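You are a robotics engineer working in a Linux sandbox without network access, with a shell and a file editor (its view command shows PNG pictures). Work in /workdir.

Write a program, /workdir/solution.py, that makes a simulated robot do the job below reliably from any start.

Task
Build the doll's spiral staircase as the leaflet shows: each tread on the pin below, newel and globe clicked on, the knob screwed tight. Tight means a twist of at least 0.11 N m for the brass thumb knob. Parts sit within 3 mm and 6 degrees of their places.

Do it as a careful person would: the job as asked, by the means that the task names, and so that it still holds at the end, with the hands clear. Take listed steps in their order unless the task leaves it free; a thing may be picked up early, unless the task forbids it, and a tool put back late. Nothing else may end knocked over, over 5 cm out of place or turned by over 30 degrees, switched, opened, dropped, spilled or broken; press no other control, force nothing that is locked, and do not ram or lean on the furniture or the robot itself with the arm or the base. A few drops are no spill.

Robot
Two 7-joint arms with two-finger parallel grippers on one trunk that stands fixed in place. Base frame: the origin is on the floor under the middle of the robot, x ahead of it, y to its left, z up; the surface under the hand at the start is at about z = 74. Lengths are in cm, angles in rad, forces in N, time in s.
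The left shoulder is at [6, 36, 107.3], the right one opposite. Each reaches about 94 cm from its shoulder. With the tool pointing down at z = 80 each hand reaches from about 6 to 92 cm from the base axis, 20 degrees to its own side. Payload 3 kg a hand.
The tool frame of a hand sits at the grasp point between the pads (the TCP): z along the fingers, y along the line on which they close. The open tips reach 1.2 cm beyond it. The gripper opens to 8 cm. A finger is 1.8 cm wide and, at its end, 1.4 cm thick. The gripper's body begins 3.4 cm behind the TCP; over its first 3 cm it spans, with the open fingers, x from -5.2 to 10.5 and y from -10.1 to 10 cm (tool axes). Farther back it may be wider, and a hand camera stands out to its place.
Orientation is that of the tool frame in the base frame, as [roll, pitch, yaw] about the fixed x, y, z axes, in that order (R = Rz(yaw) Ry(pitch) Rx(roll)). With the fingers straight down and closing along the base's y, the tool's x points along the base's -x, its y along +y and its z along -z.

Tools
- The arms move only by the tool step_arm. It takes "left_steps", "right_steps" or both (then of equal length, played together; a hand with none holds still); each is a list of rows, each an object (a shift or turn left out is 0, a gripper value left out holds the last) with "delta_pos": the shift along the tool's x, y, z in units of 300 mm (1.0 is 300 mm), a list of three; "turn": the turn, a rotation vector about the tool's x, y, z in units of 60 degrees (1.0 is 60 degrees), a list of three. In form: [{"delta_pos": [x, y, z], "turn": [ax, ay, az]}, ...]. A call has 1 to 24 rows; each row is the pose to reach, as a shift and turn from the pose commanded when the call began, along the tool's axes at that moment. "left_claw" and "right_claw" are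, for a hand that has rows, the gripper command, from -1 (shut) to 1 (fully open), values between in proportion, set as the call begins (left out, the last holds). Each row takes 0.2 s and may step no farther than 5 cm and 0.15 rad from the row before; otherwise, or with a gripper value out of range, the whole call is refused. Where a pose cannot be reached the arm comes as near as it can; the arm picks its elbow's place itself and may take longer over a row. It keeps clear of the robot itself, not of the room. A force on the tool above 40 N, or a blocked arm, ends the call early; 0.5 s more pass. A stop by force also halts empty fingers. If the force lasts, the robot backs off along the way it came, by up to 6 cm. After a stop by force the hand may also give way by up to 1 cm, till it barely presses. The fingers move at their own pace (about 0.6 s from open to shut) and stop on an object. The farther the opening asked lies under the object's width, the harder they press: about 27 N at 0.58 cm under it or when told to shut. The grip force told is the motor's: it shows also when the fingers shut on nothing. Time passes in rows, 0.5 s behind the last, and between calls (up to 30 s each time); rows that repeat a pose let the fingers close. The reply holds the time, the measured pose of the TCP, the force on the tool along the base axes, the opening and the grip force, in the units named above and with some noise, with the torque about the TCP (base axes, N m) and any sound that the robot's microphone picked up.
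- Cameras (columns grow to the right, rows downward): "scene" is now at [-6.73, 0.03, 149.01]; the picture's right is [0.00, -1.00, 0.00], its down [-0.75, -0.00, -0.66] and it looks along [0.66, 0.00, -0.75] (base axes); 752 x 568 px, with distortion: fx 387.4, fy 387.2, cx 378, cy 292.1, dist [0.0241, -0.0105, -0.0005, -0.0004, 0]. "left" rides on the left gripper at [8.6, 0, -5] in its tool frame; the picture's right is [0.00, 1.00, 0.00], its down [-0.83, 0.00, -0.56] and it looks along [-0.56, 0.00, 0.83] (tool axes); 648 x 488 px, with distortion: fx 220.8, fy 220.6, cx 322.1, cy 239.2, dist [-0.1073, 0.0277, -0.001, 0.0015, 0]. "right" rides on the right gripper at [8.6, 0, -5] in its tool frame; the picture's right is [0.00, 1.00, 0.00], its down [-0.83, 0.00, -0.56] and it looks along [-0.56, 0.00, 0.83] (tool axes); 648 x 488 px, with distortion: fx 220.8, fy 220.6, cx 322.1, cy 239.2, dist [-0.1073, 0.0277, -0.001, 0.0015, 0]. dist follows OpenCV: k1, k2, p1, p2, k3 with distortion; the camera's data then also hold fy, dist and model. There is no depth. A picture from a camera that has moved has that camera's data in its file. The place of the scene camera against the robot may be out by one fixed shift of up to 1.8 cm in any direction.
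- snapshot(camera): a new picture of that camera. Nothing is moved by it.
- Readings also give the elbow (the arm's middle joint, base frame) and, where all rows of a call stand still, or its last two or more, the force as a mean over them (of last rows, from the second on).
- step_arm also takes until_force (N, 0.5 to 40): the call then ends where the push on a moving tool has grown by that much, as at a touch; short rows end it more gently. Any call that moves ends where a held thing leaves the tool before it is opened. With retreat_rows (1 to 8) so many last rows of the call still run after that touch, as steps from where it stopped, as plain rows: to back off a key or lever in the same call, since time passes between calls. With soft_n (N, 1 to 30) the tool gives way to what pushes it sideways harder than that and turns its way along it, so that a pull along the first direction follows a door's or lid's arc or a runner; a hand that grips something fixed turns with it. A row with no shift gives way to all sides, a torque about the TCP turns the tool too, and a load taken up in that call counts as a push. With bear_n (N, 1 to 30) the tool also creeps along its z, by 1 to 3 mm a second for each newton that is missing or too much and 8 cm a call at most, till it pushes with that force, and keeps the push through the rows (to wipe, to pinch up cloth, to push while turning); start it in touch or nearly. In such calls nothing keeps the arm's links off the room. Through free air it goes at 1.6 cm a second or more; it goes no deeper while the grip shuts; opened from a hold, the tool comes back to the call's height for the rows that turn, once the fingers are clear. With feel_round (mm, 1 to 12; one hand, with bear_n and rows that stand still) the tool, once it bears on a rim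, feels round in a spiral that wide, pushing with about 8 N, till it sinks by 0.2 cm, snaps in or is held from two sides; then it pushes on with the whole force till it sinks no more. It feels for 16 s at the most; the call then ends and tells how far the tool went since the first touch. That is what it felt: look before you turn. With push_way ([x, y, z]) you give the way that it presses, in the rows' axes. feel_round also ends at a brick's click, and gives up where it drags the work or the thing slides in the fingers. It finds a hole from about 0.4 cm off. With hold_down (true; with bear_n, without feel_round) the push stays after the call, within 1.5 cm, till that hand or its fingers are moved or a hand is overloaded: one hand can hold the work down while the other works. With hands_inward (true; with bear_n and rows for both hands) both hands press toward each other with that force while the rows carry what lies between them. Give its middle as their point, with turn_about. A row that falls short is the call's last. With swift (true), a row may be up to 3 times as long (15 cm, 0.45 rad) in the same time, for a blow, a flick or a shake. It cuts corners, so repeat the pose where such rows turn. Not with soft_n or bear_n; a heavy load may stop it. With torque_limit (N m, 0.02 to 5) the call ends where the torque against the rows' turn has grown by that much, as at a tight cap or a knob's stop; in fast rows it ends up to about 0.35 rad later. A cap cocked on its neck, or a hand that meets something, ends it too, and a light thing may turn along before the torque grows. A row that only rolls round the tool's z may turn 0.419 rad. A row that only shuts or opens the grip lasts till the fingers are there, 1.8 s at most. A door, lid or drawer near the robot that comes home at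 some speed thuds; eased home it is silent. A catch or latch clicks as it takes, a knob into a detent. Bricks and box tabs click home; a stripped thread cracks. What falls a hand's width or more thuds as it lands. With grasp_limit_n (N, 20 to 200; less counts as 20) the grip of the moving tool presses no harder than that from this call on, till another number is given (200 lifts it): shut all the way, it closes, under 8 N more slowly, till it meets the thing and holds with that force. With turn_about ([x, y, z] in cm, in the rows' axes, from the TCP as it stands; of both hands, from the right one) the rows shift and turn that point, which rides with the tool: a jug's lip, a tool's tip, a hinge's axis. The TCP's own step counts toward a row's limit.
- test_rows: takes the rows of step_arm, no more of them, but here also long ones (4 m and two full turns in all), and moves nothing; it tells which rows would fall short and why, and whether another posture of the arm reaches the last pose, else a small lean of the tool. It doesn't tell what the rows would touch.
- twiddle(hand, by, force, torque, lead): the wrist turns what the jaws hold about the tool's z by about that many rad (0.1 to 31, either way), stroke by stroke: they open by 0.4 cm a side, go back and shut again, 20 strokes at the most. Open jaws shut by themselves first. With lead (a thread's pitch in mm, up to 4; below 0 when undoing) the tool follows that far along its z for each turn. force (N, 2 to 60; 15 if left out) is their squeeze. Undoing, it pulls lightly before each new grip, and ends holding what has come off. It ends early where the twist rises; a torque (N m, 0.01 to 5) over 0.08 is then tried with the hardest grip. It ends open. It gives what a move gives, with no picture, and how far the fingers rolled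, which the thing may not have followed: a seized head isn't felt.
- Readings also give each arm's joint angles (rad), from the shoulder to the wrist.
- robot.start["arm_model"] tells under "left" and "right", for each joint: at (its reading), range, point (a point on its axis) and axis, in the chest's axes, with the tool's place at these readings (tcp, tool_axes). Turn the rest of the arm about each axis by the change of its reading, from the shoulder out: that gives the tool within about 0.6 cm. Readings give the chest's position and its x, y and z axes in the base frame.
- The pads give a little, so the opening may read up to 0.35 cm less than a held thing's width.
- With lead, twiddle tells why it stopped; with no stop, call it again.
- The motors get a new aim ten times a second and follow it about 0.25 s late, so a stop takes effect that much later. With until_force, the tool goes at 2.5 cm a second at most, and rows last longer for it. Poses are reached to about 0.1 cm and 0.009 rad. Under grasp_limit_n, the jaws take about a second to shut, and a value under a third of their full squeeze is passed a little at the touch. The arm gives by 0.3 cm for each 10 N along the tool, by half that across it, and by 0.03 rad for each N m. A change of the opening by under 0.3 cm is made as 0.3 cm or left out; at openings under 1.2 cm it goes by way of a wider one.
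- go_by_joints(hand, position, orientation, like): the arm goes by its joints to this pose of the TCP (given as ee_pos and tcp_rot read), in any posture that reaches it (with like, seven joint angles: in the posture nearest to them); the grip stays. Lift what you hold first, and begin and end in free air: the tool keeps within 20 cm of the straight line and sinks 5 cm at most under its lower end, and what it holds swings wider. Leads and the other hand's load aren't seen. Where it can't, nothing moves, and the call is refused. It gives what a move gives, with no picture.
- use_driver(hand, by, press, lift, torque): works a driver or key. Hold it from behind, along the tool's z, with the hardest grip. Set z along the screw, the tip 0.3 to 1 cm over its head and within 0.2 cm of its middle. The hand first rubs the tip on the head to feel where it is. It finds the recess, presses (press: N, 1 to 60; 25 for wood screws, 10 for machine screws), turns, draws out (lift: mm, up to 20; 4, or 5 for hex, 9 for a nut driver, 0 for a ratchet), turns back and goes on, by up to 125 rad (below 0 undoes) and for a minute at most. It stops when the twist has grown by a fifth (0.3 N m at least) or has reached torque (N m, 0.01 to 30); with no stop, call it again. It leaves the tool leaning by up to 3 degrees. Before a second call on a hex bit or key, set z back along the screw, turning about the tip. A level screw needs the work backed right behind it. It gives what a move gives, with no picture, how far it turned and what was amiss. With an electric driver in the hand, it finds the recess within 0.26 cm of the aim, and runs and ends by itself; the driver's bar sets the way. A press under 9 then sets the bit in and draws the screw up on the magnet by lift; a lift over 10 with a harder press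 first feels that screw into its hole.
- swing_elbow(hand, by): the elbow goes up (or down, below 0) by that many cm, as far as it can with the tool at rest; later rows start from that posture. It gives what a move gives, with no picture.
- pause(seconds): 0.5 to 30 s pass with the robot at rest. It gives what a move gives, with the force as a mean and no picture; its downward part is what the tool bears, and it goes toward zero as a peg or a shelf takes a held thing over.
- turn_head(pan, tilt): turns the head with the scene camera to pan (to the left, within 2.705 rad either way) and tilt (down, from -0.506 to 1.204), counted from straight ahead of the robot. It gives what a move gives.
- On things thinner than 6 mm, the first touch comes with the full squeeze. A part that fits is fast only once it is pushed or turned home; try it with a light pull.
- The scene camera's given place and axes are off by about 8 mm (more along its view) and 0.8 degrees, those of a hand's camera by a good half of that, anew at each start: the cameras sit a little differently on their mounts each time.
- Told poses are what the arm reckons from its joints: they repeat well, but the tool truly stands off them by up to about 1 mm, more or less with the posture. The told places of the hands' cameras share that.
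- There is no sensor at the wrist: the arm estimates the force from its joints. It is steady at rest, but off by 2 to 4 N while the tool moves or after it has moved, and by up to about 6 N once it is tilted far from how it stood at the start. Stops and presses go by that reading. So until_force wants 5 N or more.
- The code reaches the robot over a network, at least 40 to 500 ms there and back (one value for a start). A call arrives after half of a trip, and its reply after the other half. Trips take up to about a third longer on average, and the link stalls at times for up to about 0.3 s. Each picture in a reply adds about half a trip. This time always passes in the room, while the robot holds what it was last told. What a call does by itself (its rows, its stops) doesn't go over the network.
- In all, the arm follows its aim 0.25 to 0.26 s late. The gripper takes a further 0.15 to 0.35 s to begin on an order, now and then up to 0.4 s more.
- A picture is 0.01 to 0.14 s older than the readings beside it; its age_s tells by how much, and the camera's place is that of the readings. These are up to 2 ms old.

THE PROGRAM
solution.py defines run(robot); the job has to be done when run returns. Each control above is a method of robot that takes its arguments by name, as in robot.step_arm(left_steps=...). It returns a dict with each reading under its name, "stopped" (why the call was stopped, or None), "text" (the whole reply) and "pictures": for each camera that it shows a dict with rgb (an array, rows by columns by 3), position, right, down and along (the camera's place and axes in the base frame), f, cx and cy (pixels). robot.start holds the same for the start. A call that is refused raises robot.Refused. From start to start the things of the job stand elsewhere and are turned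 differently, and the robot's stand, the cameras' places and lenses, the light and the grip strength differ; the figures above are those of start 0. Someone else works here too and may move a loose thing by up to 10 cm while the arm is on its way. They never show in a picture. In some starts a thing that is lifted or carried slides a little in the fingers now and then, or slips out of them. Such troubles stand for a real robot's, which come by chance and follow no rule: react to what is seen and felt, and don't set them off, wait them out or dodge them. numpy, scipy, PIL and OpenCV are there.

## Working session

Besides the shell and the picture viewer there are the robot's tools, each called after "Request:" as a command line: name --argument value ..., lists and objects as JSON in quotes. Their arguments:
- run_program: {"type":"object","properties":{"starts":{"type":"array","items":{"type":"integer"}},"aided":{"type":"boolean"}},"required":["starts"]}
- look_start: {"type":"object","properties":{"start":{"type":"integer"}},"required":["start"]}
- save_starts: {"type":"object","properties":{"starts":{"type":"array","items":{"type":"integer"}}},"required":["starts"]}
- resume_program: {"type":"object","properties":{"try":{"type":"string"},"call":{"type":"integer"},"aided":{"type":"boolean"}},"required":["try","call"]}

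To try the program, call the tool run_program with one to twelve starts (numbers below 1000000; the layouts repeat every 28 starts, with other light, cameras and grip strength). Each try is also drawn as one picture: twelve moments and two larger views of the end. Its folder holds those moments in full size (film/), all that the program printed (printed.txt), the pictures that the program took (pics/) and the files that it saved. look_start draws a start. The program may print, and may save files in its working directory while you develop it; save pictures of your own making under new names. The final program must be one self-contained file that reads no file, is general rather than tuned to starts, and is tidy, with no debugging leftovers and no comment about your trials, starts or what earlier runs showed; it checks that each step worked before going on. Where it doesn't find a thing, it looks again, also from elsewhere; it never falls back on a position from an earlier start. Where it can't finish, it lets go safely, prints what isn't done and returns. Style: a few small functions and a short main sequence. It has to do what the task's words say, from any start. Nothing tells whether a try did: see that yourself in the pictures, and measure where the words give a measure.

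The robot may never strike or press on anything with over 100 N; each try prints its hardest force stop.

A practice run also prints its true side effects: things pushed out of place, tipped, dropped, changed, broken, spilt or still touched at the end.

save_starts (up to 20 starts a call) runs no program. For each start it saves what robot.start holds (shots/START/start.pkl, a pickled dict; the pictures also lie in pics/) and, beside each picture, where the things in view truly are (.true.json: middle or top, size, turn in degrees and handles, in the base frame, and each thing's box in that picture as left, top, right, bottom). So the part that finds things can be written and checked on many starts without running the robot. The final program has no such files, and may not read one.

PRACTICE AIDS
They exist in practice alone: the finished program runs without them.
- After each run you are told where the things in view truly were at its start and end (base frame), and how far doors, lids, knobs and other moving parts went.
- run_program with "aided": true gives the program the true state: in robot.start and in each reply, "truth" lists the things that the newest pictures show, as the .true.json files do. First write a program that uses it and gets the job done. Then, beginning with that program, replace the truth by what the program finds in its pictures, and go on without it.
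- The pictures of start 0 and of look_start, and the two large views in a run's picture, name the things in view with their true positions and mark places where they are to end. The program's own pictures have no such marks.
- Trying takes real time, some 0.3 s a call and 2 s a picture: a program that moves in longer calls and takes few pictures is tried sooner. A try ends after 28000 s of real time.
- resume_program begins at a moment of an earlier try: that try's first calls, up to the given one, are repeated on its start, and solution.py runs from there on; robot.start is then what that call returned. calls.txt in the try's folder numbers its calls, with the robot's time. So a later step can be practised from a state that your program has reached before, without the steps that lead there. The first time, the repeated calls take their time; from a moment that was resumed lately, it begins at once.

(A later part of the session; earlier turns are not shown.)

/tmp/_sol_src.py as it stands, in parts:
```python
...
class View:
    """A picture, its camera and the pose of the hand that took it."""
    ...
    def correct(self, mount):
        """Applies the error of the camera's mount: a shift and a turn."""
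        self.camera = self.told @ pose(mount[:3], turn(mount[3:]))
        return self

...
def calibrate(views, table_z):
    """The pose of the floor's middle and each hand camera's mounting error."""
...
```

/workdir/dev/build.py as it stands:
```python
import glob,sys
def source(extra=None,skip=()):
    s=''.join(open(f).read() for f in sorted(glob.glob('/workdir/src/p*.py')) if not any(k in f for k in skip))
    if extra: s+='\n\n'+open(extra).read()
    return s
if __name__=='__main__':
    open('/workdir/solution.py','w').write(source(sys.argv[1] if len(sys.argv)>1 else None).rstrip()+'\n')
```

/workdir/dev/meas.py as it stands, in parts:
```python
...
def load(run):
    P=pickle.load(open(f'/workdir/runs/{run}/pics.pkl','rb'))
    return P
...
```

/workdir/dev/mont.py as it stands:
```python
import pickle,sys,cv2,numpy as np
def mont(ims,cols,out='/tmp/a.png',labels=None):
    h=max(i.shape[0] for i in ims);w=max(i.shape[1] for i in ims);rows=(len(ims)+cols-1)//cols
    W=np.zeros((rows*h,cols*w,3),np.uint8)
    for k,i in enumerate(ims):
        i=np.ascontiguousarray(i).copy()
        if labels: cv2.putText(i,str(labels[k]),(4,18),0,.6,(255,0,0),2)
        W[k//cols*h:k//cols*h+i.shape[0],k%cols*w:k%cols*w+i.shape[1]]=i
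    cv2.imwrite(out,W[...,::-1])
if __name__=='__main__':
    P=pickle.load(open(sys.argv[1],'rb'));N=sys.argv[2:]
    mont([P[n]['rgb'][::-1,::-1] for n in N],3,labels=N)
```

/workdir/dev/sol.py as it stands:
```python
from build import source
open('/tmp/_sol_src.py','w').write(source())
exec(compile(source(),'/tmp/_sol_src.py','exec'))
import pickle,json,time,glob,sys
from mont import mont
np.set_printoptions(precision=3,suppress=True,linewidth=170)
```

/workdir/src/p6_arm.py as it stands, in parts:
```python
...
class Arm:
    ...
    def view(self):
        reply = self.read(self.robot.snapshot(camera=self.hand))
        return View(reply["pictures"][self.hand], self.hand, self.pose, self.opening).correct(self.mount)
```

Request:
run_program --starts '[3,5,7,10]' --aided true

```text
start 3: the program crashed; ended at 11 s after 6 calls; force stops 0; side effects: none; picture: runs/007_start3/film.png
truly, at the start (base frame, cm): stair tread middle [36.5, 18.0, 78.7], turned -87.0 degrees; stair tread middle [39.4, -11.7, 78.7], turned -105.0 degrees; stair tread middle [38.4, 41.2, 78.7], turned 5.0 degrees; stair tread middle [39.4, -23.4, 78.7], turned -105.0 degrees; stair tread middle [49.3, 22.0, 78.7], turned 5.0 degrees; stair tread middle [50.7, -13.0, 78.7], turned 77.0 degrees; stair tread middle [50.9, 42.3, 78.7], turned -113.0 degrees; stair tread middle [49.2, -23.4, 78.7], turned -105.0 degrees; stair tread middle [60.0, 23.1, 78.7], turned 99.0 degrees; stair tread middle [60.6, -8.9, 78.7], turned 117.0 degrees; stair tread middle [59.8, 43.6, 78.7], turned -98.0 degrees; wide landing middle [65.6, -26.7, 78.7], turned 98.0 degrees; wooden collar middle [34.7, 2.9, 75.9], turned 172.0 degrees; tiny bay topiary middle [32.9, -21.0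, 76.5], turned 148.0 degrees; brass thumb knob middle [42.9, 15.6, 76.2], turned 55.0 degrees; newel post middle [38.8, 6.4, 78.4], turned -90.0 degrees
truly, at the end (base frame, cm): stair tread middle [36.5, 18.0, 78.7], turned -87.0 degrees; stair tread middle [39.4, -11.7, 78.7], turned -105.0 degrees; stair tread middle [38.4, 41.2, 78.7], turned 5.0 degrees; stair tread middle [39.4, -23.4, 78.7], turned -105.0 degrees; stair tread middle [49.3, 22.0, 78.7], turned 5.0 degrees; stair tread middle [50.7, -13.0, 78.7], turned 77.0 degrees; stair tread middle [50.9, 42.3, 78.7], turned -113.0 degrees; stair tread middle [49.2, -23.4, 78.7], turned -105.0 degrees; stair tread middle [60.0, 23.1, 78.7], turned 99.0 degrees; stair tread middle [60.6, -8.9, 78.7], turned 117.0 degrees; stair tread middle [59.8, 43.6, 78.7], turned -98.0 degrees; wide landing middle [65.6, -26.7, 78.7], turned 98.0 degrees; wooden collar middle [34.7, 2.9, 75.9], turned 172.0 degrees; tiny bay topiary middle [32.9, -21.0, 76.5], turned 148.0 degrees; brass thumb knob middle [42.9, 15.6, 76.2], turned 55.0 degrees; newel post middle [38.8, 6.4, 78.4], turned -90.0 degrees
Traceback (most recent call last):
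  File "solution.py", line 384, in run
    go(a,camera_pose(c+np.array(eye)*[1,s,1],f*s,t)); snap(a,name)
                                                      ~~~~^^^^^^^^
  File "solution.py", line 375, in snap
    r=a.read(robot.snapshot(camera=a.hand))
  File "solution.py", line 273, in read
    angles = reply[self.hand + "_tcp_rot"]
             ~~~~~^^^^^^^^^^^^^^^^^^^^^^^^
KeyError: 'left_tcp_rot'

start 5: the program crashed; ended at 12 s after 6 calls; force stops 0; side effects: none; picture: runs/007_start5/film.png
truly, at the start (base frame, cm): stair tread middle [47.8, 16.3, 78.5], turned -81.0 degrees; stair tread middle [51.4, -23.5, 78.7], turned 87.0 degrees; stair tread middle [54.4, 27.6, 78.7], turned -105.0 degrees; stair tread middle [53.9, -33.2, 78.7], turned -150.0 degrees; stair tread middle [65.6, 28.1, 78.7], turned 149.0 degrees; stair tread middle [62.4, -23.7, 78.7], turned 7.0 degrees; stair tread middle [68.4, 37.9, 78.3], turned -3.0 degrees; stair tread middle [64.2, -33.4, 78.7], turned -105.0 degrees; stair tread middle [67.4, 13.4, 78.7], turned 125.0 degrees; stair tread middle [72.2, -20.8, 78.7], turned -178.0 degrees; stair tread middle [79.6, 27.2, 78.7], turned 158.0 degrees; wide landing middle [74.1, -39.4, 78.7], turned -86.0 degrees; wooden collar middle [49.1, 1.4, 75.9], turned 149.0 degrees; tiny bay topiary middle [66.8, -45.3, 75.2], turned 0.0 degrees; brass thumb knob middle [47.6, -9.2, 75.3], turned -145.0 degrees; newel post middle [53.8, -3.6, 78.4], turned -90.0 degrees
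truly, at the end (base frame, cm): stair tread middle [47.8, 16.3, 78.5], turned -81.0 degrees; stair tread middle [51.4, -23.5, 78.7], turned 87.0 degrees; stair tread middle [54.4, 27.6, 78.7], turned -105.0 degrees; stair tread middle [53.9, -33.2, 78.7], turned -150.0 degrees; stair tread middle [65.6, 28.1, 78.7], turned 149.0 degrees; stair tread middle [62.4, -23.7, 78.7], turned 7.0 degrees; stair tread middle [68.4, 37.9, 78.3], turned -3.0 degrees; stair tread middle [64.2, -33.4, 78.7], turned -105.0 degrees; stair tread middle [67.4, 13.4, 78.7], turned 125.0 degrees; stair tread middle [72.2, -20.8, 78.7], turned -178.0 degrees; stair tread middle [79.6, 27.2, 78.7], turned 158.0 degrees; wide landing middle [74.1, -39.4, 78.7], turned -86.0 degrees; wooden collar middle [49.1, 1.4, 75.9], turned 149.0 degrees; tiny bay topiary middle [66.8, -45.3, 75.2], turned 0.0 degrees; brass thumb knob middle [47.6, -9.2, 75.3], turned -145.0 degrees; newel post middle [53.8, -3.6, 78.4], turned -90.0 degrees
Traceback (most recent call last):
  File "solution.py", line 384, in run
    go(a,camera_pose(c+np.array(eye)*[1,s,1],f*s,t)); snap(a,name)
                                                      ~~~~^^^^^^^^
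  File "solution.py", line 375, in snap
    r=a.read(robot.snapshot(camera=a.hand))
  File "solution.py", line 273, in read
    angles = reply[self.hand + "_tcp_rot"]
             ~~~~~^^^^^^^^^^^^^^^^^^^^^^^^
KeyError: 'left_tcp_rot'

start 7: the program crashed; ended at 12 s after 6 calls; force stops 0; side effects: none; picture: runs/007_start7/film.png
truly, at the start (base frame, cm): stair tread middle [58.0, 27.2, 78.7], turned -129.0 degrees; stair tread middle [59.1, -18.1, 78.7], turned 154.0 degrees; stair tread middle [69.9, 43.2, 78.2], turned -5.0 degrees; stair tread middle [62.1, -34.1, 78.7], turned 90.0 degrees; stair tread middle [69.2, 20.9, 78.7], turned -105.0 degrees; stair tread middle [69.2, -16.7, 78.7], turned -105.0 degrees; stair tread middle [55.0, 37.9, 78.7], turned 132.0 degrees; stair tread middle [69.2, -28.4, 78.7], turned -105.0 degrees; stair tread middle [80.2, 18.3, 78.7], turned 33.0 degrees; stair tread middle [79.0, -16.7, 78.7], turned -105.0 degrees; stair tread middle [82.6, 36.0, 78.7], turned 150.0 degrees; wide landing middle [78.7, -28.8, 78.7], turned 174.0 degrees; wooden collar middle [64.7, 34.6, 75.9], turned 14.0 degrees; tiny bay topiary middle [54.4, 4.6, 77.4], turned -116.0 degrees; brass thumb knob middle [58.5, 19.3, 76.2], turned -28.0 degrees; newel post middle [58.8, 1.4, 78.4], turned -90.0 degrees
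truly, at the end (base frame, cm): stair tread middle [58.0, 27.2, 78.7], turned -129.0 degrees; stair tread middle [59.1, -18.1, 78.7], turned 154.0 degrees; stair tread middle [69.9, 43.2, 78.2], turned -5.0 degrees; stair tread middle [62.1, -34.1, 78.7], turned 90.0 degrees; stair tread middle [69.2, 20.9, 78.7], turned -105.0 degrees; stair tread middle [69.2, -16.7, 78.7], turned -105.0 degrees; stair tread middle [55.0, 37.9, 78.7], turned 132.0 degrees; stair tread middle [69.2, -28.4, 78.7], turned -105.0 degrees; stair tread middle [80.2, 18.3, 78.7], turned 33.0 degrees; stair tread middle [79.0, -16.7, 78.7], turned -105.0 degrees; stair tread middle [82.6, 36.0, 78.7], turned 150.0 degrees; wide landing middle [78.7, -28.8, 78.7], turned 174.0 degrees; wooden collar middle [64.7, 34.6, 75.9], turned 14.0 degrees; tiny bay topiary middle [54.4, 4.6, 77.4], turned -116.0 degrees; brass thumb knob middle [58.5, 19.3, 76.2], turned -28.0 degrees; newel post middle [58.8, 1.4, 78.4], turned -90.0 degrees
Traceback (most recent call last):
  File "solution.py", line 384, in run
    go(a,camera_pose(c+np.array(eye)*[1,s,1],f*s,t)); snap(a,name)
                                                      ~~~~^^^^^^^^
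  File "solution.py", line 375, in snap
    r=a.read(robot.snapshot(camera=a.hand))
  File "solution.py", line 273, in read
    angles = reply[self.hand + "_tcp_rot"]
             ~~~~~^^^^^^^^^^^^^^^^^^^^^^^^
KeyError: 'left_tcp_rot'

start 10: the program crashed; ended at 11 s after 6 calls; force stops 0; side effects: none; picture: runs/007_start10/film.png
truly, at the start (base frame, cm): stair tread middle [43.9, 16.6, 78.7], turned -143.0 degrees; stair tread middle [40.3, -8.6, 78.7], turned 23.0 degrees; stair tread middle [60.4, 44.0, 77.9], turned -30.0 degrees; stair tread middle [44.2, -22.4, 78.7], turned -63.0 degrees; stair tread middle [56.2, 18.5, 78.7], turned -155.0 degrees; stair tread middle [54.2, -16.7, 78.7], turned -105.0 degrees; stair tread middle [55.8, 31.5, 78.7], turned 111.0 degrees; stair tread middle [59.1, -29.8, 78.7], turned 176.0 degrees; stair tread middle [67.1, 19.3, 78.7], turned -104.0 degrees; stair tread middle [64.0, -16.7, 78.7], turned -105.0 degrees; stair tread middle [70.3, 31.9, 78.7], turned -10.0 degrees; wide landing middle [70.2, -27.6, 78.7], turned 177.0 degrees; wooden collar middle [37.2, -0.2, 74.8], turned -105.0 degrees; tiny bay topiary middle [47.6, -7.9, 77.4], turned -82.0 degrees; brass thumb knob middle [37.6, 33.0, 75.5], turned -89.0 degrees; newel post middle [43.8, 1.4, 78.4], turned -90.0 degrees
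truly, at the end (base frame, cm): stair tread middle [43.9, 16.6, 78.7], turned -143.0 degrees; stair tread middle [40.3, -8.6, 78.7], turned 23.0 degrees; stair tread middle [60.4, 44.0, 77.9], turned -30.0 degrees; stair tread middle [44.2, -22.4, 78.7], turned -63.0 degrees; stair tread middle [56.2, 18.5, 78.7], turned -155.0 degrees; stair tread middle [54.2, -16.7, 78.7], turned -105.0 degrees; stair tread middle [55.8, 31.5, 78.7], turned 111.0 degrees; stair tread middle [59.1, -29.8, 78.7], turned 176.0 degrees; stair tread middle [67.1, 19.3, 78.7], turned -104.0 degrees; stair tread middle [64.0, -16.7, 78.7], turned -105.0 degrees; stair tread middle [70.3, 31.9, 78.7], turned -10.0 degrees; wide landing middle [70.2, -27.6, 78.7], turned 177.0 degrees; wooden collar middle [37.2, -0.2, 74.8], turned -105.0 degrees; tiny bay topiary middle [47.6, -7.9, 77.4], turned -82.0 degrees; brass thumb knob middle [37.6, 33.0, 75.5], turned -89.0 degrees; newel post middle [43.8, 1.4, 78.4], turned -90.0 degrees
Traceback (most recent call last):
  File "solution.py", line 384, in run
    go(a,camera_pose(c+np.array(eye)*[1,s,1],f*s,t)); snap(a,name)
                                                      ~~~~^^^^^^^^
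  File "solution.py", line 375, in snap
    r=a.read(robot.snapshot(camera=a.hand))
  File "solution.py", line 273, in read
    angles = reply[self.hand + "_tcp_rot"]
             ~~~~~^^^^^^^^^^^^^^^^^^^^^^^^
KeyError: 'left_tcp_rot'
```

```bash
cd /workdir/runs; ls
```

```text
003_start5
004_start0
005_start0
006_start0
007_start10
007_start3
007_start5
007_start7
```

```bash
cd /workdir/dev; sed -i 's/r=a.read(robot.snapshot(camera=a.hand))/r=robot.snapshot(camera=a.hand)/' x_survey.py; sed -i 's/reply = self.read(self.robot.snapshot(camera=self.hand))/reply = self.robot.snapshot(camera=self.hand)/' ../src/p6_arm.py; python3 build.py x_survey.py
```

```text
(no output)
```

Request:
run_program --starts '[3,5,10,14,17,21]' --aided true

```text
start 3: the program ran to its end; ended at 78 s after 46 calls; force stops 0; side effects: none; picture: runs/008_start3/film.png
truly, at the start (base frame, cm): stair tread middle [36.5, 18.0, 78.7], turned -87.0 degrees; stair tread middle [39.4, -11.7, 78.7], turned -105.0 degrees; stair tread middle [38.4, 41.2, 78.7], turned 5.0 degrees; stair tread middle [39.4, -23.4, 78.7], turned -105.0 degrees; stair tread middle [49.3, 22.0, 78.7], turned 5.0 degrees; stair tread middle [50.7, -13.0, 78.7], turned 77.0 degrees; stair tread middle [50.9, 42.3, 78.7], turned -113.0 degrees; stair tread middle [49.2, -23.4, 78.7], turned -105.0 degrees; stair tread middle [60.0, 23.1, 78.7], turned 99.0 degrees; stair tread middle [60.6, -8.9, 78.7], turned 117.0 degrees; stair tread middle [59.8, 43.6, 78.7], turned -98.0 degrees; wide landing middle [65.6, -26.7, 78.7], turned 98.0 degrees; wooden collar middle [34.7, 2.9, 75.9], turned 172.0 degrees; tiny bay topiary middle [32.9, -21.0, 76.5], turned 148.0 degrees; brass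 thumb knob middle [42.9, 15.6, 76.2], turned 55.0 degrees; newel post middle [38.8, 6.4, 78.4], turned -90.0 degrees
truly, at the end (base frame, cm): stair tread middle [36.5, 18.0, 78.7], turned -87.0 degrees; stair tread middle [39.4, -11.7, 78.7], turned -105.0 degrees; stair tread middle [38.4, 41.2, 78.7], turned 5.0 degrees; stair tread middle [39.4, -23.4, 78.7], turned -105.0 degrees; stair tread middle [49.3, 22.0, 78.7], turned 5.0 degrees; stair tread middle [50.7, -13.0, 78.7], turned 77.0 degrees; stair tread middle [50.9, 42.3, 78.7], turned -113.0 degrees; stair tread middle [49.2, -23.4, 78.7], turned -105.0 degrees; stair tread middle [60.0, 23.1, 78.7], turned 99.0 degrees; stair tread middle [60.6, -8.9, 78.7], turned 117.0 degrees; stair tread middle [59.8, 43.6, 78.7], turned -98.0 degrees; wide landing middle [65.6, -26.7, 78.7], turned 98.0 degrees; wooden collar middle [34.7, 2.9, 75.9], turned 172.0 degrees; tiny bay topiary middle [32.9, -21.0, 76.5], turned 148.0 degrees; brass thumb knob middle [42.9, 15.6, 76.2], turned 55.0 degrees; newel post middle [38.8, 6.4, 78.4], turned -90.0 degrees
[55.40035277  7.03280305 76.48740815] -0.05027755337331707 {'left': array([ 1.57921610e-01,  3.05047362e-01,  7.20898876e-01,  2.53855974e-04,
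       -1.17662110e-03, -5.70380376e-03]), 'right': array([ 0.30245957,  0.11395274, -0.60022941,  0.00194025,  0.01539729,
        0.001206  ])}

start 5: the program ran to its end; ended at 82 s after 46 calls; force stops 0; side effects: none; picture: runs/008_start5/film.png
truly, at the start (base frame, cm): stair tread middle [47.8, 16.3, 78.5], turned -81.0 degrees; stair tread middle [51.4, -23.5, 78.7], turned 87.0 degrees; stair tread middle [54.4, 27.6, 78.7], turned -105.0 degrees; stair tread middle [53.9, -33.2, 78.7], turned -150.0 degrees; stair tread middle [65.6, 28.1, 78.7], turned 149.0 degrees; stair tread middle [62.4, -23.7, 78.7], turned 7.0 degrees; stair tread middle [68.4, 37.9, 78.3], turned -3.0 degrees; stair tread middle [64.2, -33.4, 78.7], turned -105.0 degrees; stair tread middle [67.4, 13.4, 78.7], turned 125.0 degrees; stair tread middle [72.2, -20.8, 78.7], turned -178.0 degrees; stair tread middle [79.6, 27.2, 78.7], turned 158.0 degrees; wide landing middle [74.1, -39.4, 78.7], turned -86.0 degrees; wooden collar middle [49.1, 1.4, 75.9], turned 149.0 degrees; tiny bay topiary middle [66.8, -45.3, 75.2], turned 0.0 degrees; brass thumb knob middle [47.6, -9.2, 75.3], turned -145.0 degrees; newel post middle [53.8, -3.6, 78.4], turned -90.0 degrees
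truly, at the end (base frame, cm): stair tread middle [47.8, 16.3, 78.5], turned -81.0 degrees; stair tread middle [51.4, -23.5, 78.7], turned 87.0 degrees; stair tread middle [54.4, 27.6, 78.7], turned -105.0 degrees; stair tread middle [53.9, -33.2, 78.7], turned -150.0 degrees; stair tread middle [65.6, 28.1, 78.7], turned 149.0 degrees; stair tread middle [62.4, -23.7, 78.7], turned 7.0 degrees; stair tread middle [68.4, 37.9, 78.3], turned -3.0 degrees; stair tread middle [64.2, -33.4, 78.7], turned -105.0 degrees; stair tread middle [67.4, 13.4, 78.7], turned 125.0 degrees; stair tread middle [72.2, -20.8, 78.7], turned -178.0 degrees; stair tread middle [79.6, 27.2, 78.7], turned 158.0 degrees; wide landing middle [74.1, -39.4, 78.7], turned -86.0 degrees; wooden collar middle [49.1, 1.4, 75.9], turned 149.0 degrees; tiny bay topiary middle [66.8, -45.3, 75.2], turned 0.0 degrees; brass thumb knob middle [47.6, -9.2, 75.3], turned -145.0 degrees; newel post middle [53.8, -3.6, 78.4], turned -90.0 degrees
[70.44545893 -2.89782532 76.53601174] -0.046756159472349915 {'left': array([ 0.178493  ,  0.46952328, -0.33183346,  0.00238965, -0.00602146,
       -0.00092309]), 'right': array([-4.37870495e-01,  3.51500919e-01,  1.90582092e-01, -1.64387258e-03,
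       -2.01344653e-04, -9.41408215e-03])}

start 10: the program ran to its end; ended at 76 s after 46 calls; force stops 0; side effects: none; picture: runs/008_start10/film.png
truly, at the start (base frame, cm): stair tread middle [43.9, 16.6, 78.7], turned -143.0 degrees; stair tread middle [40.3, -8.6, 78.7], turned 23.0 degrees; stair tread middle [60.4, 44.0, 77.9], turned -30.0 degrees; stair tread middle [44.2, -22.4, 78.7], turned -63.0 degrees; stair tread middle [56.2, 18.5, 78.7], turned -155.0 degrees; stair tread middle [54.2, -16.7, 78.7], turned -105.0 degrees; stair tread middle [55.8, 31.5, 78.7], turned 111.0 degrees; stair tread middle [59.1, -29.8, 78.7], turned 176.0 degrees; stair tread middle [67.1, 19.3, 78.7], turned -104.0 degrees; stair tread middle [64.0, -16.7, 78.7], turned -105.0 degrees; stair tread middle [70.3, 31.9, 78.7], turned -10.0 degrees; wide landing middle [70.2, -27.6, 78.7], turned 177.0 degrees; wooden collar middle [37.2, -0.2, 74.8], turned -105.0 degrees; tiny bay topiary middle [47.6, -7.9, 77.4], turned -82.0 degrees; brass thumb knob middle [37.6, 33.0, 75.5], turned -89.0 degrees; newel post middle [43.8, 1.4, 78.4], turned -90.0 degrees
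truly, at the end (base frame, cm): stair tread middle [43.9, 16.6, 78.7], turned -143.0 degrees; stair tread middle [40.3, -8.6, 78.7], turned 23.0 degrees; stair tread middle [60.4, 44.0, 77.9], turned -30.0 degrees; stair tread middle [44.2, -22.4, 78.7], turned -63.0 degrees; stair tread middle [56.2, 18.5, 78.7], turned -155.0 degrees; stair tread middle [54.2, -16.7, 78.7], turned -105.0 degrees; stair tread middle [55.8, 31.5, 78.7], turned 111.0 degrees; stair tread middle [59.1, -29.8, 78.7], turned 176.0 degrees; stair tread middle [67.1, 19.3, 78.7], turned -104.0 degrees; stair tread middle [64.0, -16.7, 78.7], turned -105.0 degrees; stair tread middle [70.3, 31.9, 78.7], turned -10.0 degrees; wide landing middle [70.2, -27.6, 78.7], turned 177.0 degrees; wooden collar middle [37.2, -0.2, 74.8], turned -105.0 degrees; tiny bay topiary middle [47.6, -7.9, 77.4], turned -82.0 degrees; brass thumb knob middle [37.6, 33.0, 75.5], turned -89.0 degrees; newel post middle [43.8, 1.4, 78.4], turned -90.0 degrees
[60.36552967  2.04714232 76.56250413] 0.030746071779641088 {'left': array([ 0.14686333,  0.02394548,  0.28814788, -0.00188409,  0.0008656 ,
       -0.00067095]), 'right': array([ 0.26019082,  0.82374791,  0.2901471 ,  0.00313439,  0.00100906,
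       -0.00168838])}

start 14: the program ran to its end; ended at 73 s after 46 calls; force stops 0; side effects: none; picture: runs/008_start14/film.png
truly, at the start (base frame, cm): stair tread middle [59.4, 15.9, 78.7], turned -105.0 degrees; stair tread middle [58.1, -13.8, 78.7], turned 159.0 degrees; stair tread middle [57.5, 26.7, 78.7], turned 3.0 degrees; stair tread middle [62.0, -38.7, 78.7], turned -112.0 degrees; stair tread middle [87.9, 29.3, 78.3], turned -82.0 degrees; stair tread middle [69.1, -22.5, 78.7], turned -120.0 degrees; stair tread middle [66.8, 38.3, 78.1], turned -14.0 degrees; stair tread middle [73.4, -32.7, 78.7], turned -167.0 degrees; stair tread middle [79.0, 15.9, 78.7], turned -105.0 degrees; stair tread middle [79.2, -21.3, 78.7], turned -165.0 degrees; stair tread middle [77.9, 31.6, 78.7], turned -65.0 degrees; wide landing middle [83.5, -42.3, 78.7], turned 176.0 degrees; wooden collar middle [55.1, 3.6, 75.9], turned -19.0 degrees; tiny bay topiary middle [63.1, 5.5, 77.4], turned -2.0 degrees; brass thumb knob middle [52.7, 11.8, 75.6], turned -92.0 degrees; newel post middle [58.8, -3.6, 78.4], turned -90.0 degrees
truly, at the end (base frame, cm): stair tread middle [59.4, 15.9, 78.7], turned -105.0 degrees; stair tread middle [58.1, -13.8, 78.7], turned 159.0 degrees; stair tread middle [57.5, 26.7, 78.7], turned 3.0 degrees; stair tread middle [62.0, -38.7, 78.7], turned -112.0 degrees; stair tread middle [87.9, 29.3, 78.3], turned -82.0 degrees; stair tread middle [69.1, -22.5, 78.7], turned -120.0 degrees; stair tread middle [66.8, 38.3, 78.1], turned -14.0 degrees; stair tread middle [73.4, -32.7, 78.7], turned -167.0 degrees; stair tread middle [79.0, 15.9, 78.7], turned -105.0 degrees; stair tread middle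 [79.2, -21.3, 78.7], turned -165.0 degrees; stair tread middle [77.9, 31.6, 78.7], turned -65.0 degrees; wide landing middle [83.5, -42.3, 78.7], turned 176.0 degrees; wooden collar middle [55.1, 3.6, 75.9], turned -19.0 degrees; tiny bay topiary middle [63.1, 5.5, 77.4], turned -2.0 degrees; brass thumb knob middle [52.7, 11.8, 75.6], turned -92.0 degrees; newel post middle [58.8, -3.6, 78.4], turned -90.0 degrees
[75.39906343 -2.95950472 76.5611491 ] 0.008265137879369732 {'left': array([ 0.05707826, -0.15328949,  0.5364218 ,  0.00081846, -0.00099978,
       -0.0048745 ]), 'right': array([ 0.35494442,  0.27863797, -0.94556094, -0.00216765,  0.01287167,
        0.00623254])}

start 17: the program ran to its end; ended at 70 s after 46 calls; force stops 0; side effects: none; picture: runs/008_start17/film.png
truly, at the start (base frame, cm): stair tread middle [59.4, 10.9, 78.7], turned -105.0 degrees; stair tread middle [56.4, -24.8, 78.7], turned 175.0 degrees; stair tread middle [54.6, 23.9, 78.7], turned -94.0 degrees; stair tread middle [54.8, -40.3, 78.7], turned 64.0 degrees; stair tread middle [67.4, 7.8, 78.7], turned 92.0 degrees; stair tread middle [69.3, -23.4, 78.7], turned -92.0 degrees; stair tread middle [65.5, 23.8, 78.7], turned 98.0 degrees; stair tread middle [66.1, -45.0, 78.7], turned 3.0 degrees; stair tread middle [78.5, 12.6, 78.7], turned 10.0 degrees; stair tread middle [78.8, -25.7, 78.7], turned 64.0 degrees; stair tread middle [79.7, 22.9, 78.7], turned 109.0 degrees; wide landing middle [88.6, -41.0, 78.3], turned -171.0 degrees; wooden collar middle [52.3, -7.0, 74.8], turned -92.0 degrees; tiny bay topiary middle [54.6, -2.9, 77.4], turned -77.0 degrees; brass thumb knob middle [84.5, 4.8, 76.2], turned 105.0 degrees; newel post middle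 [58.8, -8.6, 78.4], turned -90.0 degrees
truly, at the end (base frame, cm): stair tread middle [59.4, 10.9, 78.7], turned -105.0 degrees; stair tread middle [56.4, -24.8, 78.7], turned 175.0 degrees; stair tread middle [54.6, 23.9, 78.7], turned -94.0 degrees; stair tread middle [54.8, -40.3, 78.7], turned 64.0 degrees; stair tread middle [67.4, 7.8, 78.7], turned 92.0 degrees; stair tread middle [69.3, -23.4, 78.7], turned -92.0 degrees; stair tread middle [65.5, 23.8, 78.7], turned 98.0 degrees; stair tread middle [66.1, -45.0, 78.7], turned 3.0 degrees; stair tread middle [78.5, 12.6, 78.7], turned 10.0 degrees; stair tread middle [78.8, -25.7, 78.7], turned 64.0 degrees; stair tread middle [79.7, 22.9, 78.7], turned 109.0 degrees; wide landing middle [88.6, -41.0, 78.3], turned -171.0 degrees; wooden collar middle [52.3, -7.0, 74.8], turned -92.0 degrees; tiny bay topiary middle [54.6, -2.9, 77.4], turned -77.0 degrees; brass thumb knob middle [84.5, 4.8, 76.2], turned 105.0 degrees; newel post middle [58.8, -8.6, 78.4], turned -90.0 degrees
[75.38166077 -8.01588737 76.47564799] -0.0005272017705117888 {'left': array([0.29124608, 0.44922627, 0.07045649, 0.00343423, 0.00366743,
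       0.0048696 ]), 'right': array([-0.36524643,  0.49092088, -0.27811745, -0.00587991,  0.00663594,
        0.00332525])}

start 21: the program ran to its end; ended at 77 s after 46 calls; force stops 0; side effects: none; picture: runs/008_start21/film.png
truly, at the start (base frame, cm): stair tread middle [54.8, 6.8, 78.7], turned -115.0 degrees; stair tread middle [56.3, -37.6, 78.7], turned -169.0 degrees; stair tread middle [57.3, 25.8, 78.7], turned -151.0 degrees; stair tread middle [54.5, -49.7, 77.9], turned 139.0 degrees; stair tread middle [67.8, 7.6, 78.7], turned -9.0 degrees; stair tread middle [67.5, -29.3, 78.7], turned 151.0 degrees; stair tread middle [66.6, 25.6, 78.7], turned 77.0 degrees; stair tread middle [67.2, -48.5, 78.4], turned -174.0 degrees; stair tread middle [79.0, 10.9, 78.7], turned -105.0 degrees; stair tread middle [79.0, -26.7, 78.7], turned -105.0 degrees; stair tread middle [78.0, 22.6, 78.7], turned 122.0 degrees; wide landing middle [79.1, -43.5, 78.7], turned -151.0 degrees; wooden collar middle [56.7, -0.3, 75.9], turned -169.0 degrees; tiny bay topiary middle [62.2, -19.2, 77.4], turned 0.0 degrees; brass thumb knob middle [52.6, -5.2, 75.5], turned 127.0 degrees; newel post middle [58.8, -8.6, 78.4], turned -90.0 degrees
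truly, at the end (base frame, cm): stair tread middle [54.8, 6.8, 78.7], turned -115.0 degrees; stair tread middle [56.3, -37.6, 78.7], turned -169.0 degrees; stair tread middle [57.3, 25.8, 78.7], turned -151.0 degrees; stair tread middle [54.5, -49.7, 77.9], turned 139.0 degrees; stair tread middle [67.8, 7.6, 78.7], turned -9.0 degrees; stair tread middle [67.5, -29.3, 78.7], turned 151.0 degrees; stair tread middle [66.6, 25.6, 78.7], turned 77.0 degrees; stair tread middle [67.2, -48.5, 78.4], turned -174.0 degrees; stair tread middle [79.0, 10.9, 78.7], turned -105.0 degrees; stair tread middle [79.0, -26.7, 78.7], turned -105.0 degrees; stair tread middle [78.0, 22.6, 78.7], turned 122.0 degrees; wide landing middle [79.1, -43.5, 78.7], turned -151.0 degrees; wooden collar middle [56.7, -0.3, 75.9], turned -169.0 degrees; tiny bay topiary middle [62.2, -19.2, 77.4], turned 0.0 degrees; brass thumb knob middle [52.6, -5.2, 75.5], turned 127.0 degrees; newel post middle [58.8, -8.6, 78.4], turned -90.0 degrees
[75.39356595 -8.02047087 76.49533091] 0.006807789471418346 {'left': array([ 0.05801058,  0.17461724, -0.5763609 ,  0.01480943, -0.00980498,
        0.00378755]), 'right': array([-0.23962998,  0.39526998, -0.12194763,  0.00363581, -0.00618675,
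       -0.00979053])}
```

```bash
cd /workdir/dev; cat > data.py <<'EOF'
from sol import *
import os
def survey(path):
    cache=path+'/cal.pkl'
    out,oj=pickle.load(open(path+'/survey.pkl','rb'))
    views=[View(o['pic'],o['hand'],o['tool']) for o in out]
    if os.path.exists(cache): floor,m=pickle.load(open(cache,'rb'))
    else:
        floor,m=calibrate(views,74);pickle.dump((floor,m),open(cache,'wb'))
    T={}
    for v,o in zip(views,out):
        v.correct(m[v.hand]);v.name=o['name']
        for t in o['truth'] or []: T[(t['name'],tuple(t['centre']))]=t
    return views,floor,list(T.values()),oj
EOF
python3 - <<'EOF'
from data import *
ims=[];L=[]
for p in sorted(glob.glob('../runs/008_*')):
    views,floor,T,oj=survey(p)
    for k in (0,12): ims.append(views[k].rgb[::-1,::-1][60:400].astype(np.uint8));L.append(p[-7:]+' %d'%k)
mont(ims,3,labels=L)
for h,g,j,q,s in oj: print(h,g[:3,3],(q-j).round(2),q.round(2),s.round(1))
EOF
```

```text
left [ 40.  42. 108.] [ 0.15 -0.   -0.13 -0.   -0.09  0.    0.08] [-0.02 -0.65 -0.13  2.66 -0.09  1.14 -0.09] 4.2
right [ 40. -42. 108.] [ 0.14 -0.   -0.13  0.   -0.09  0.    0.07] [-0.04 -0.66 -0.13  2.66 -0.09  1.14 -0.1 ] 4.2
left [ 54.331  29.6   104.769] [-0.02 -0.    0.02  0.   -0.   -0.    0.  ] [ 0.11 -0.11  0.02  2.24  0.01  1.09  0.12] 10.5
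left [ 68.8  29.6 104.5] [-0.01  0.    0.01 -0.    0.    0.   -0.  ] [0.09 0.27 0.01 1.77 0.   1.1  0.1 ] 13.4
left [ 68.8  12.6 104.5] [-0.08  0.    0.1  -0.   -0.04  0.    0.02] [ 0.27  0.4   0.1   1.59 -0.04  1.16  0.38] 11.0
left [ 54.331   9.6   104.769] [-0.16 -0.    0.16  0.   -0.02 -0.01  0.01] [0.33 0.07 0.16 2.03 0.03 1.12 0.48] 13.7
left [ 57.881  -2.4   101.334] [-0.15  0.01  0.21 -0.   -0.11 -0.01  0.06] [0.41 0.61 0.22 1.32 0.12 1.59 0.59] 6.4
left [ 56.107  -0.4   100.603] [-0.09  0.    0.09 -0.01 -0.02  0.01  0.02] [ 0.58  0.16  0.08  2.14 -0.53  0.56  1.08] 5.1
left [60.669  0.107 92.5  ] [-0.18  0.01  0.2   0.   -0.12 -0.    0.07] [ 0.4   0.48  0.2   1.79 -0.12  0.87  0.48] 10.1
left [63.95   3.85  91.769] [-0.23  0.02  0.27 -0.   -0.17  0.01  0.1 ] [ 0.28  0.57  0.27  1.66 -0.2   1.01 -0.16] 12.1
left [68.909  6.499 91.769] [-0.27  0.03  0.34 -0.   -0.24  0.03  0.13] [ 0.18  0.66  0.34  1.54 -0.33  1.04 -0.85] 10.1
left [ 65.892  10.951 100.87 ] [-0.15  0.02  0.22 -0.02 -0.11  0.04  0.06] [ 0.35  0.65  0.22  1.27 -0.44  1.66 -0.61] 6.0
left [ 40.  42. 108.] [ 0.12 -0.   -0.11 -0.   -0.08  0.    0.06] [-0.06 -0.65 -0.11  2.66 -0.08  1.14 -0.11] 4.2
right [ 54.331 -34.4   104.769] [ 0.03 -0.   -0.02  0.   -0.01 -0.01  0.01] [ 0.06 -0.12 -0.02  2.25 -0.    1.09  0.04] 10.3
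right [ 68.8 -34.4 104.5] [ 0.03  0.01 -0.03 -0.01  0.01  0.01 -0.01] [ 0.05  0.27 -0.03  1.78  0.01  1.1   0.01] 13.3
right [ 68.8 -17.4 104.5] [-0.06 -0.    0.07  0.   -0.02 -0.    0.01] [ 0.23  0.34  0.06  1.67 -0.02  1.12  0.3 ] 12.5
right [ 54.331 -14.4   104.769] [-0.12 -0.    0.12  0.   -0.01 -0.    0.  ] [0.29 0.01 0.12 2.1  0.03 1.11 0.4 ] 12.6
right [ 57.881  -2.4   101.334] [-0.15  0.    0.18  0.01 -0.07 -0.01  0.05] [0.36 0.51 0.19 1.47 0.13 1.54 0.51] 8.7
right [ 56.107  -4.4   100.603] [-0.1   0.    0.1  -0.   -0.02  0.01  0.01] [ 0.49  0.09  0.09  2.25 -0.53  0.5   1.01] 4.3
right [60.669 -4.907 92.5  ] [-0.17  0.01  0.19 -0.   -0.1  -0.    0.06] [ 0.34  0.42  0.19  1.9  -0.1   0.83  0.4 ] 9.5
right [63.95  -8.65  91.769] [-0.22  0.02  0.25 -0.01 -0.14  0.02  0.09] [ 0.22  0.51  0.25  1.76 -0.18  0.98 -0.22] 11.4
right [ 68.909 -11.299  91.769] [-0.27  0.02  0.32 -0.01 -0.22  0.02  0.12] [ 0.12  0.6   0.32  1.64 -0.31  0.99 -0.92] 11.5
right [ 65.892 -15.751 100.87 ] [-0.16  0.01  0.21 -0.01 -0.09  0.03  0.05] [ 0.29  0.56  0.2   1.43 -0.45  1.58 -0.65] 8.2
right [ 40. -42. 108.] [ 0.11 -0.   -0.1   0.   -0.07 -0.    0.06] [-0.07 -0.66 -0.1   2.66 -0.07  1.13 -0.12] 4.2
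```

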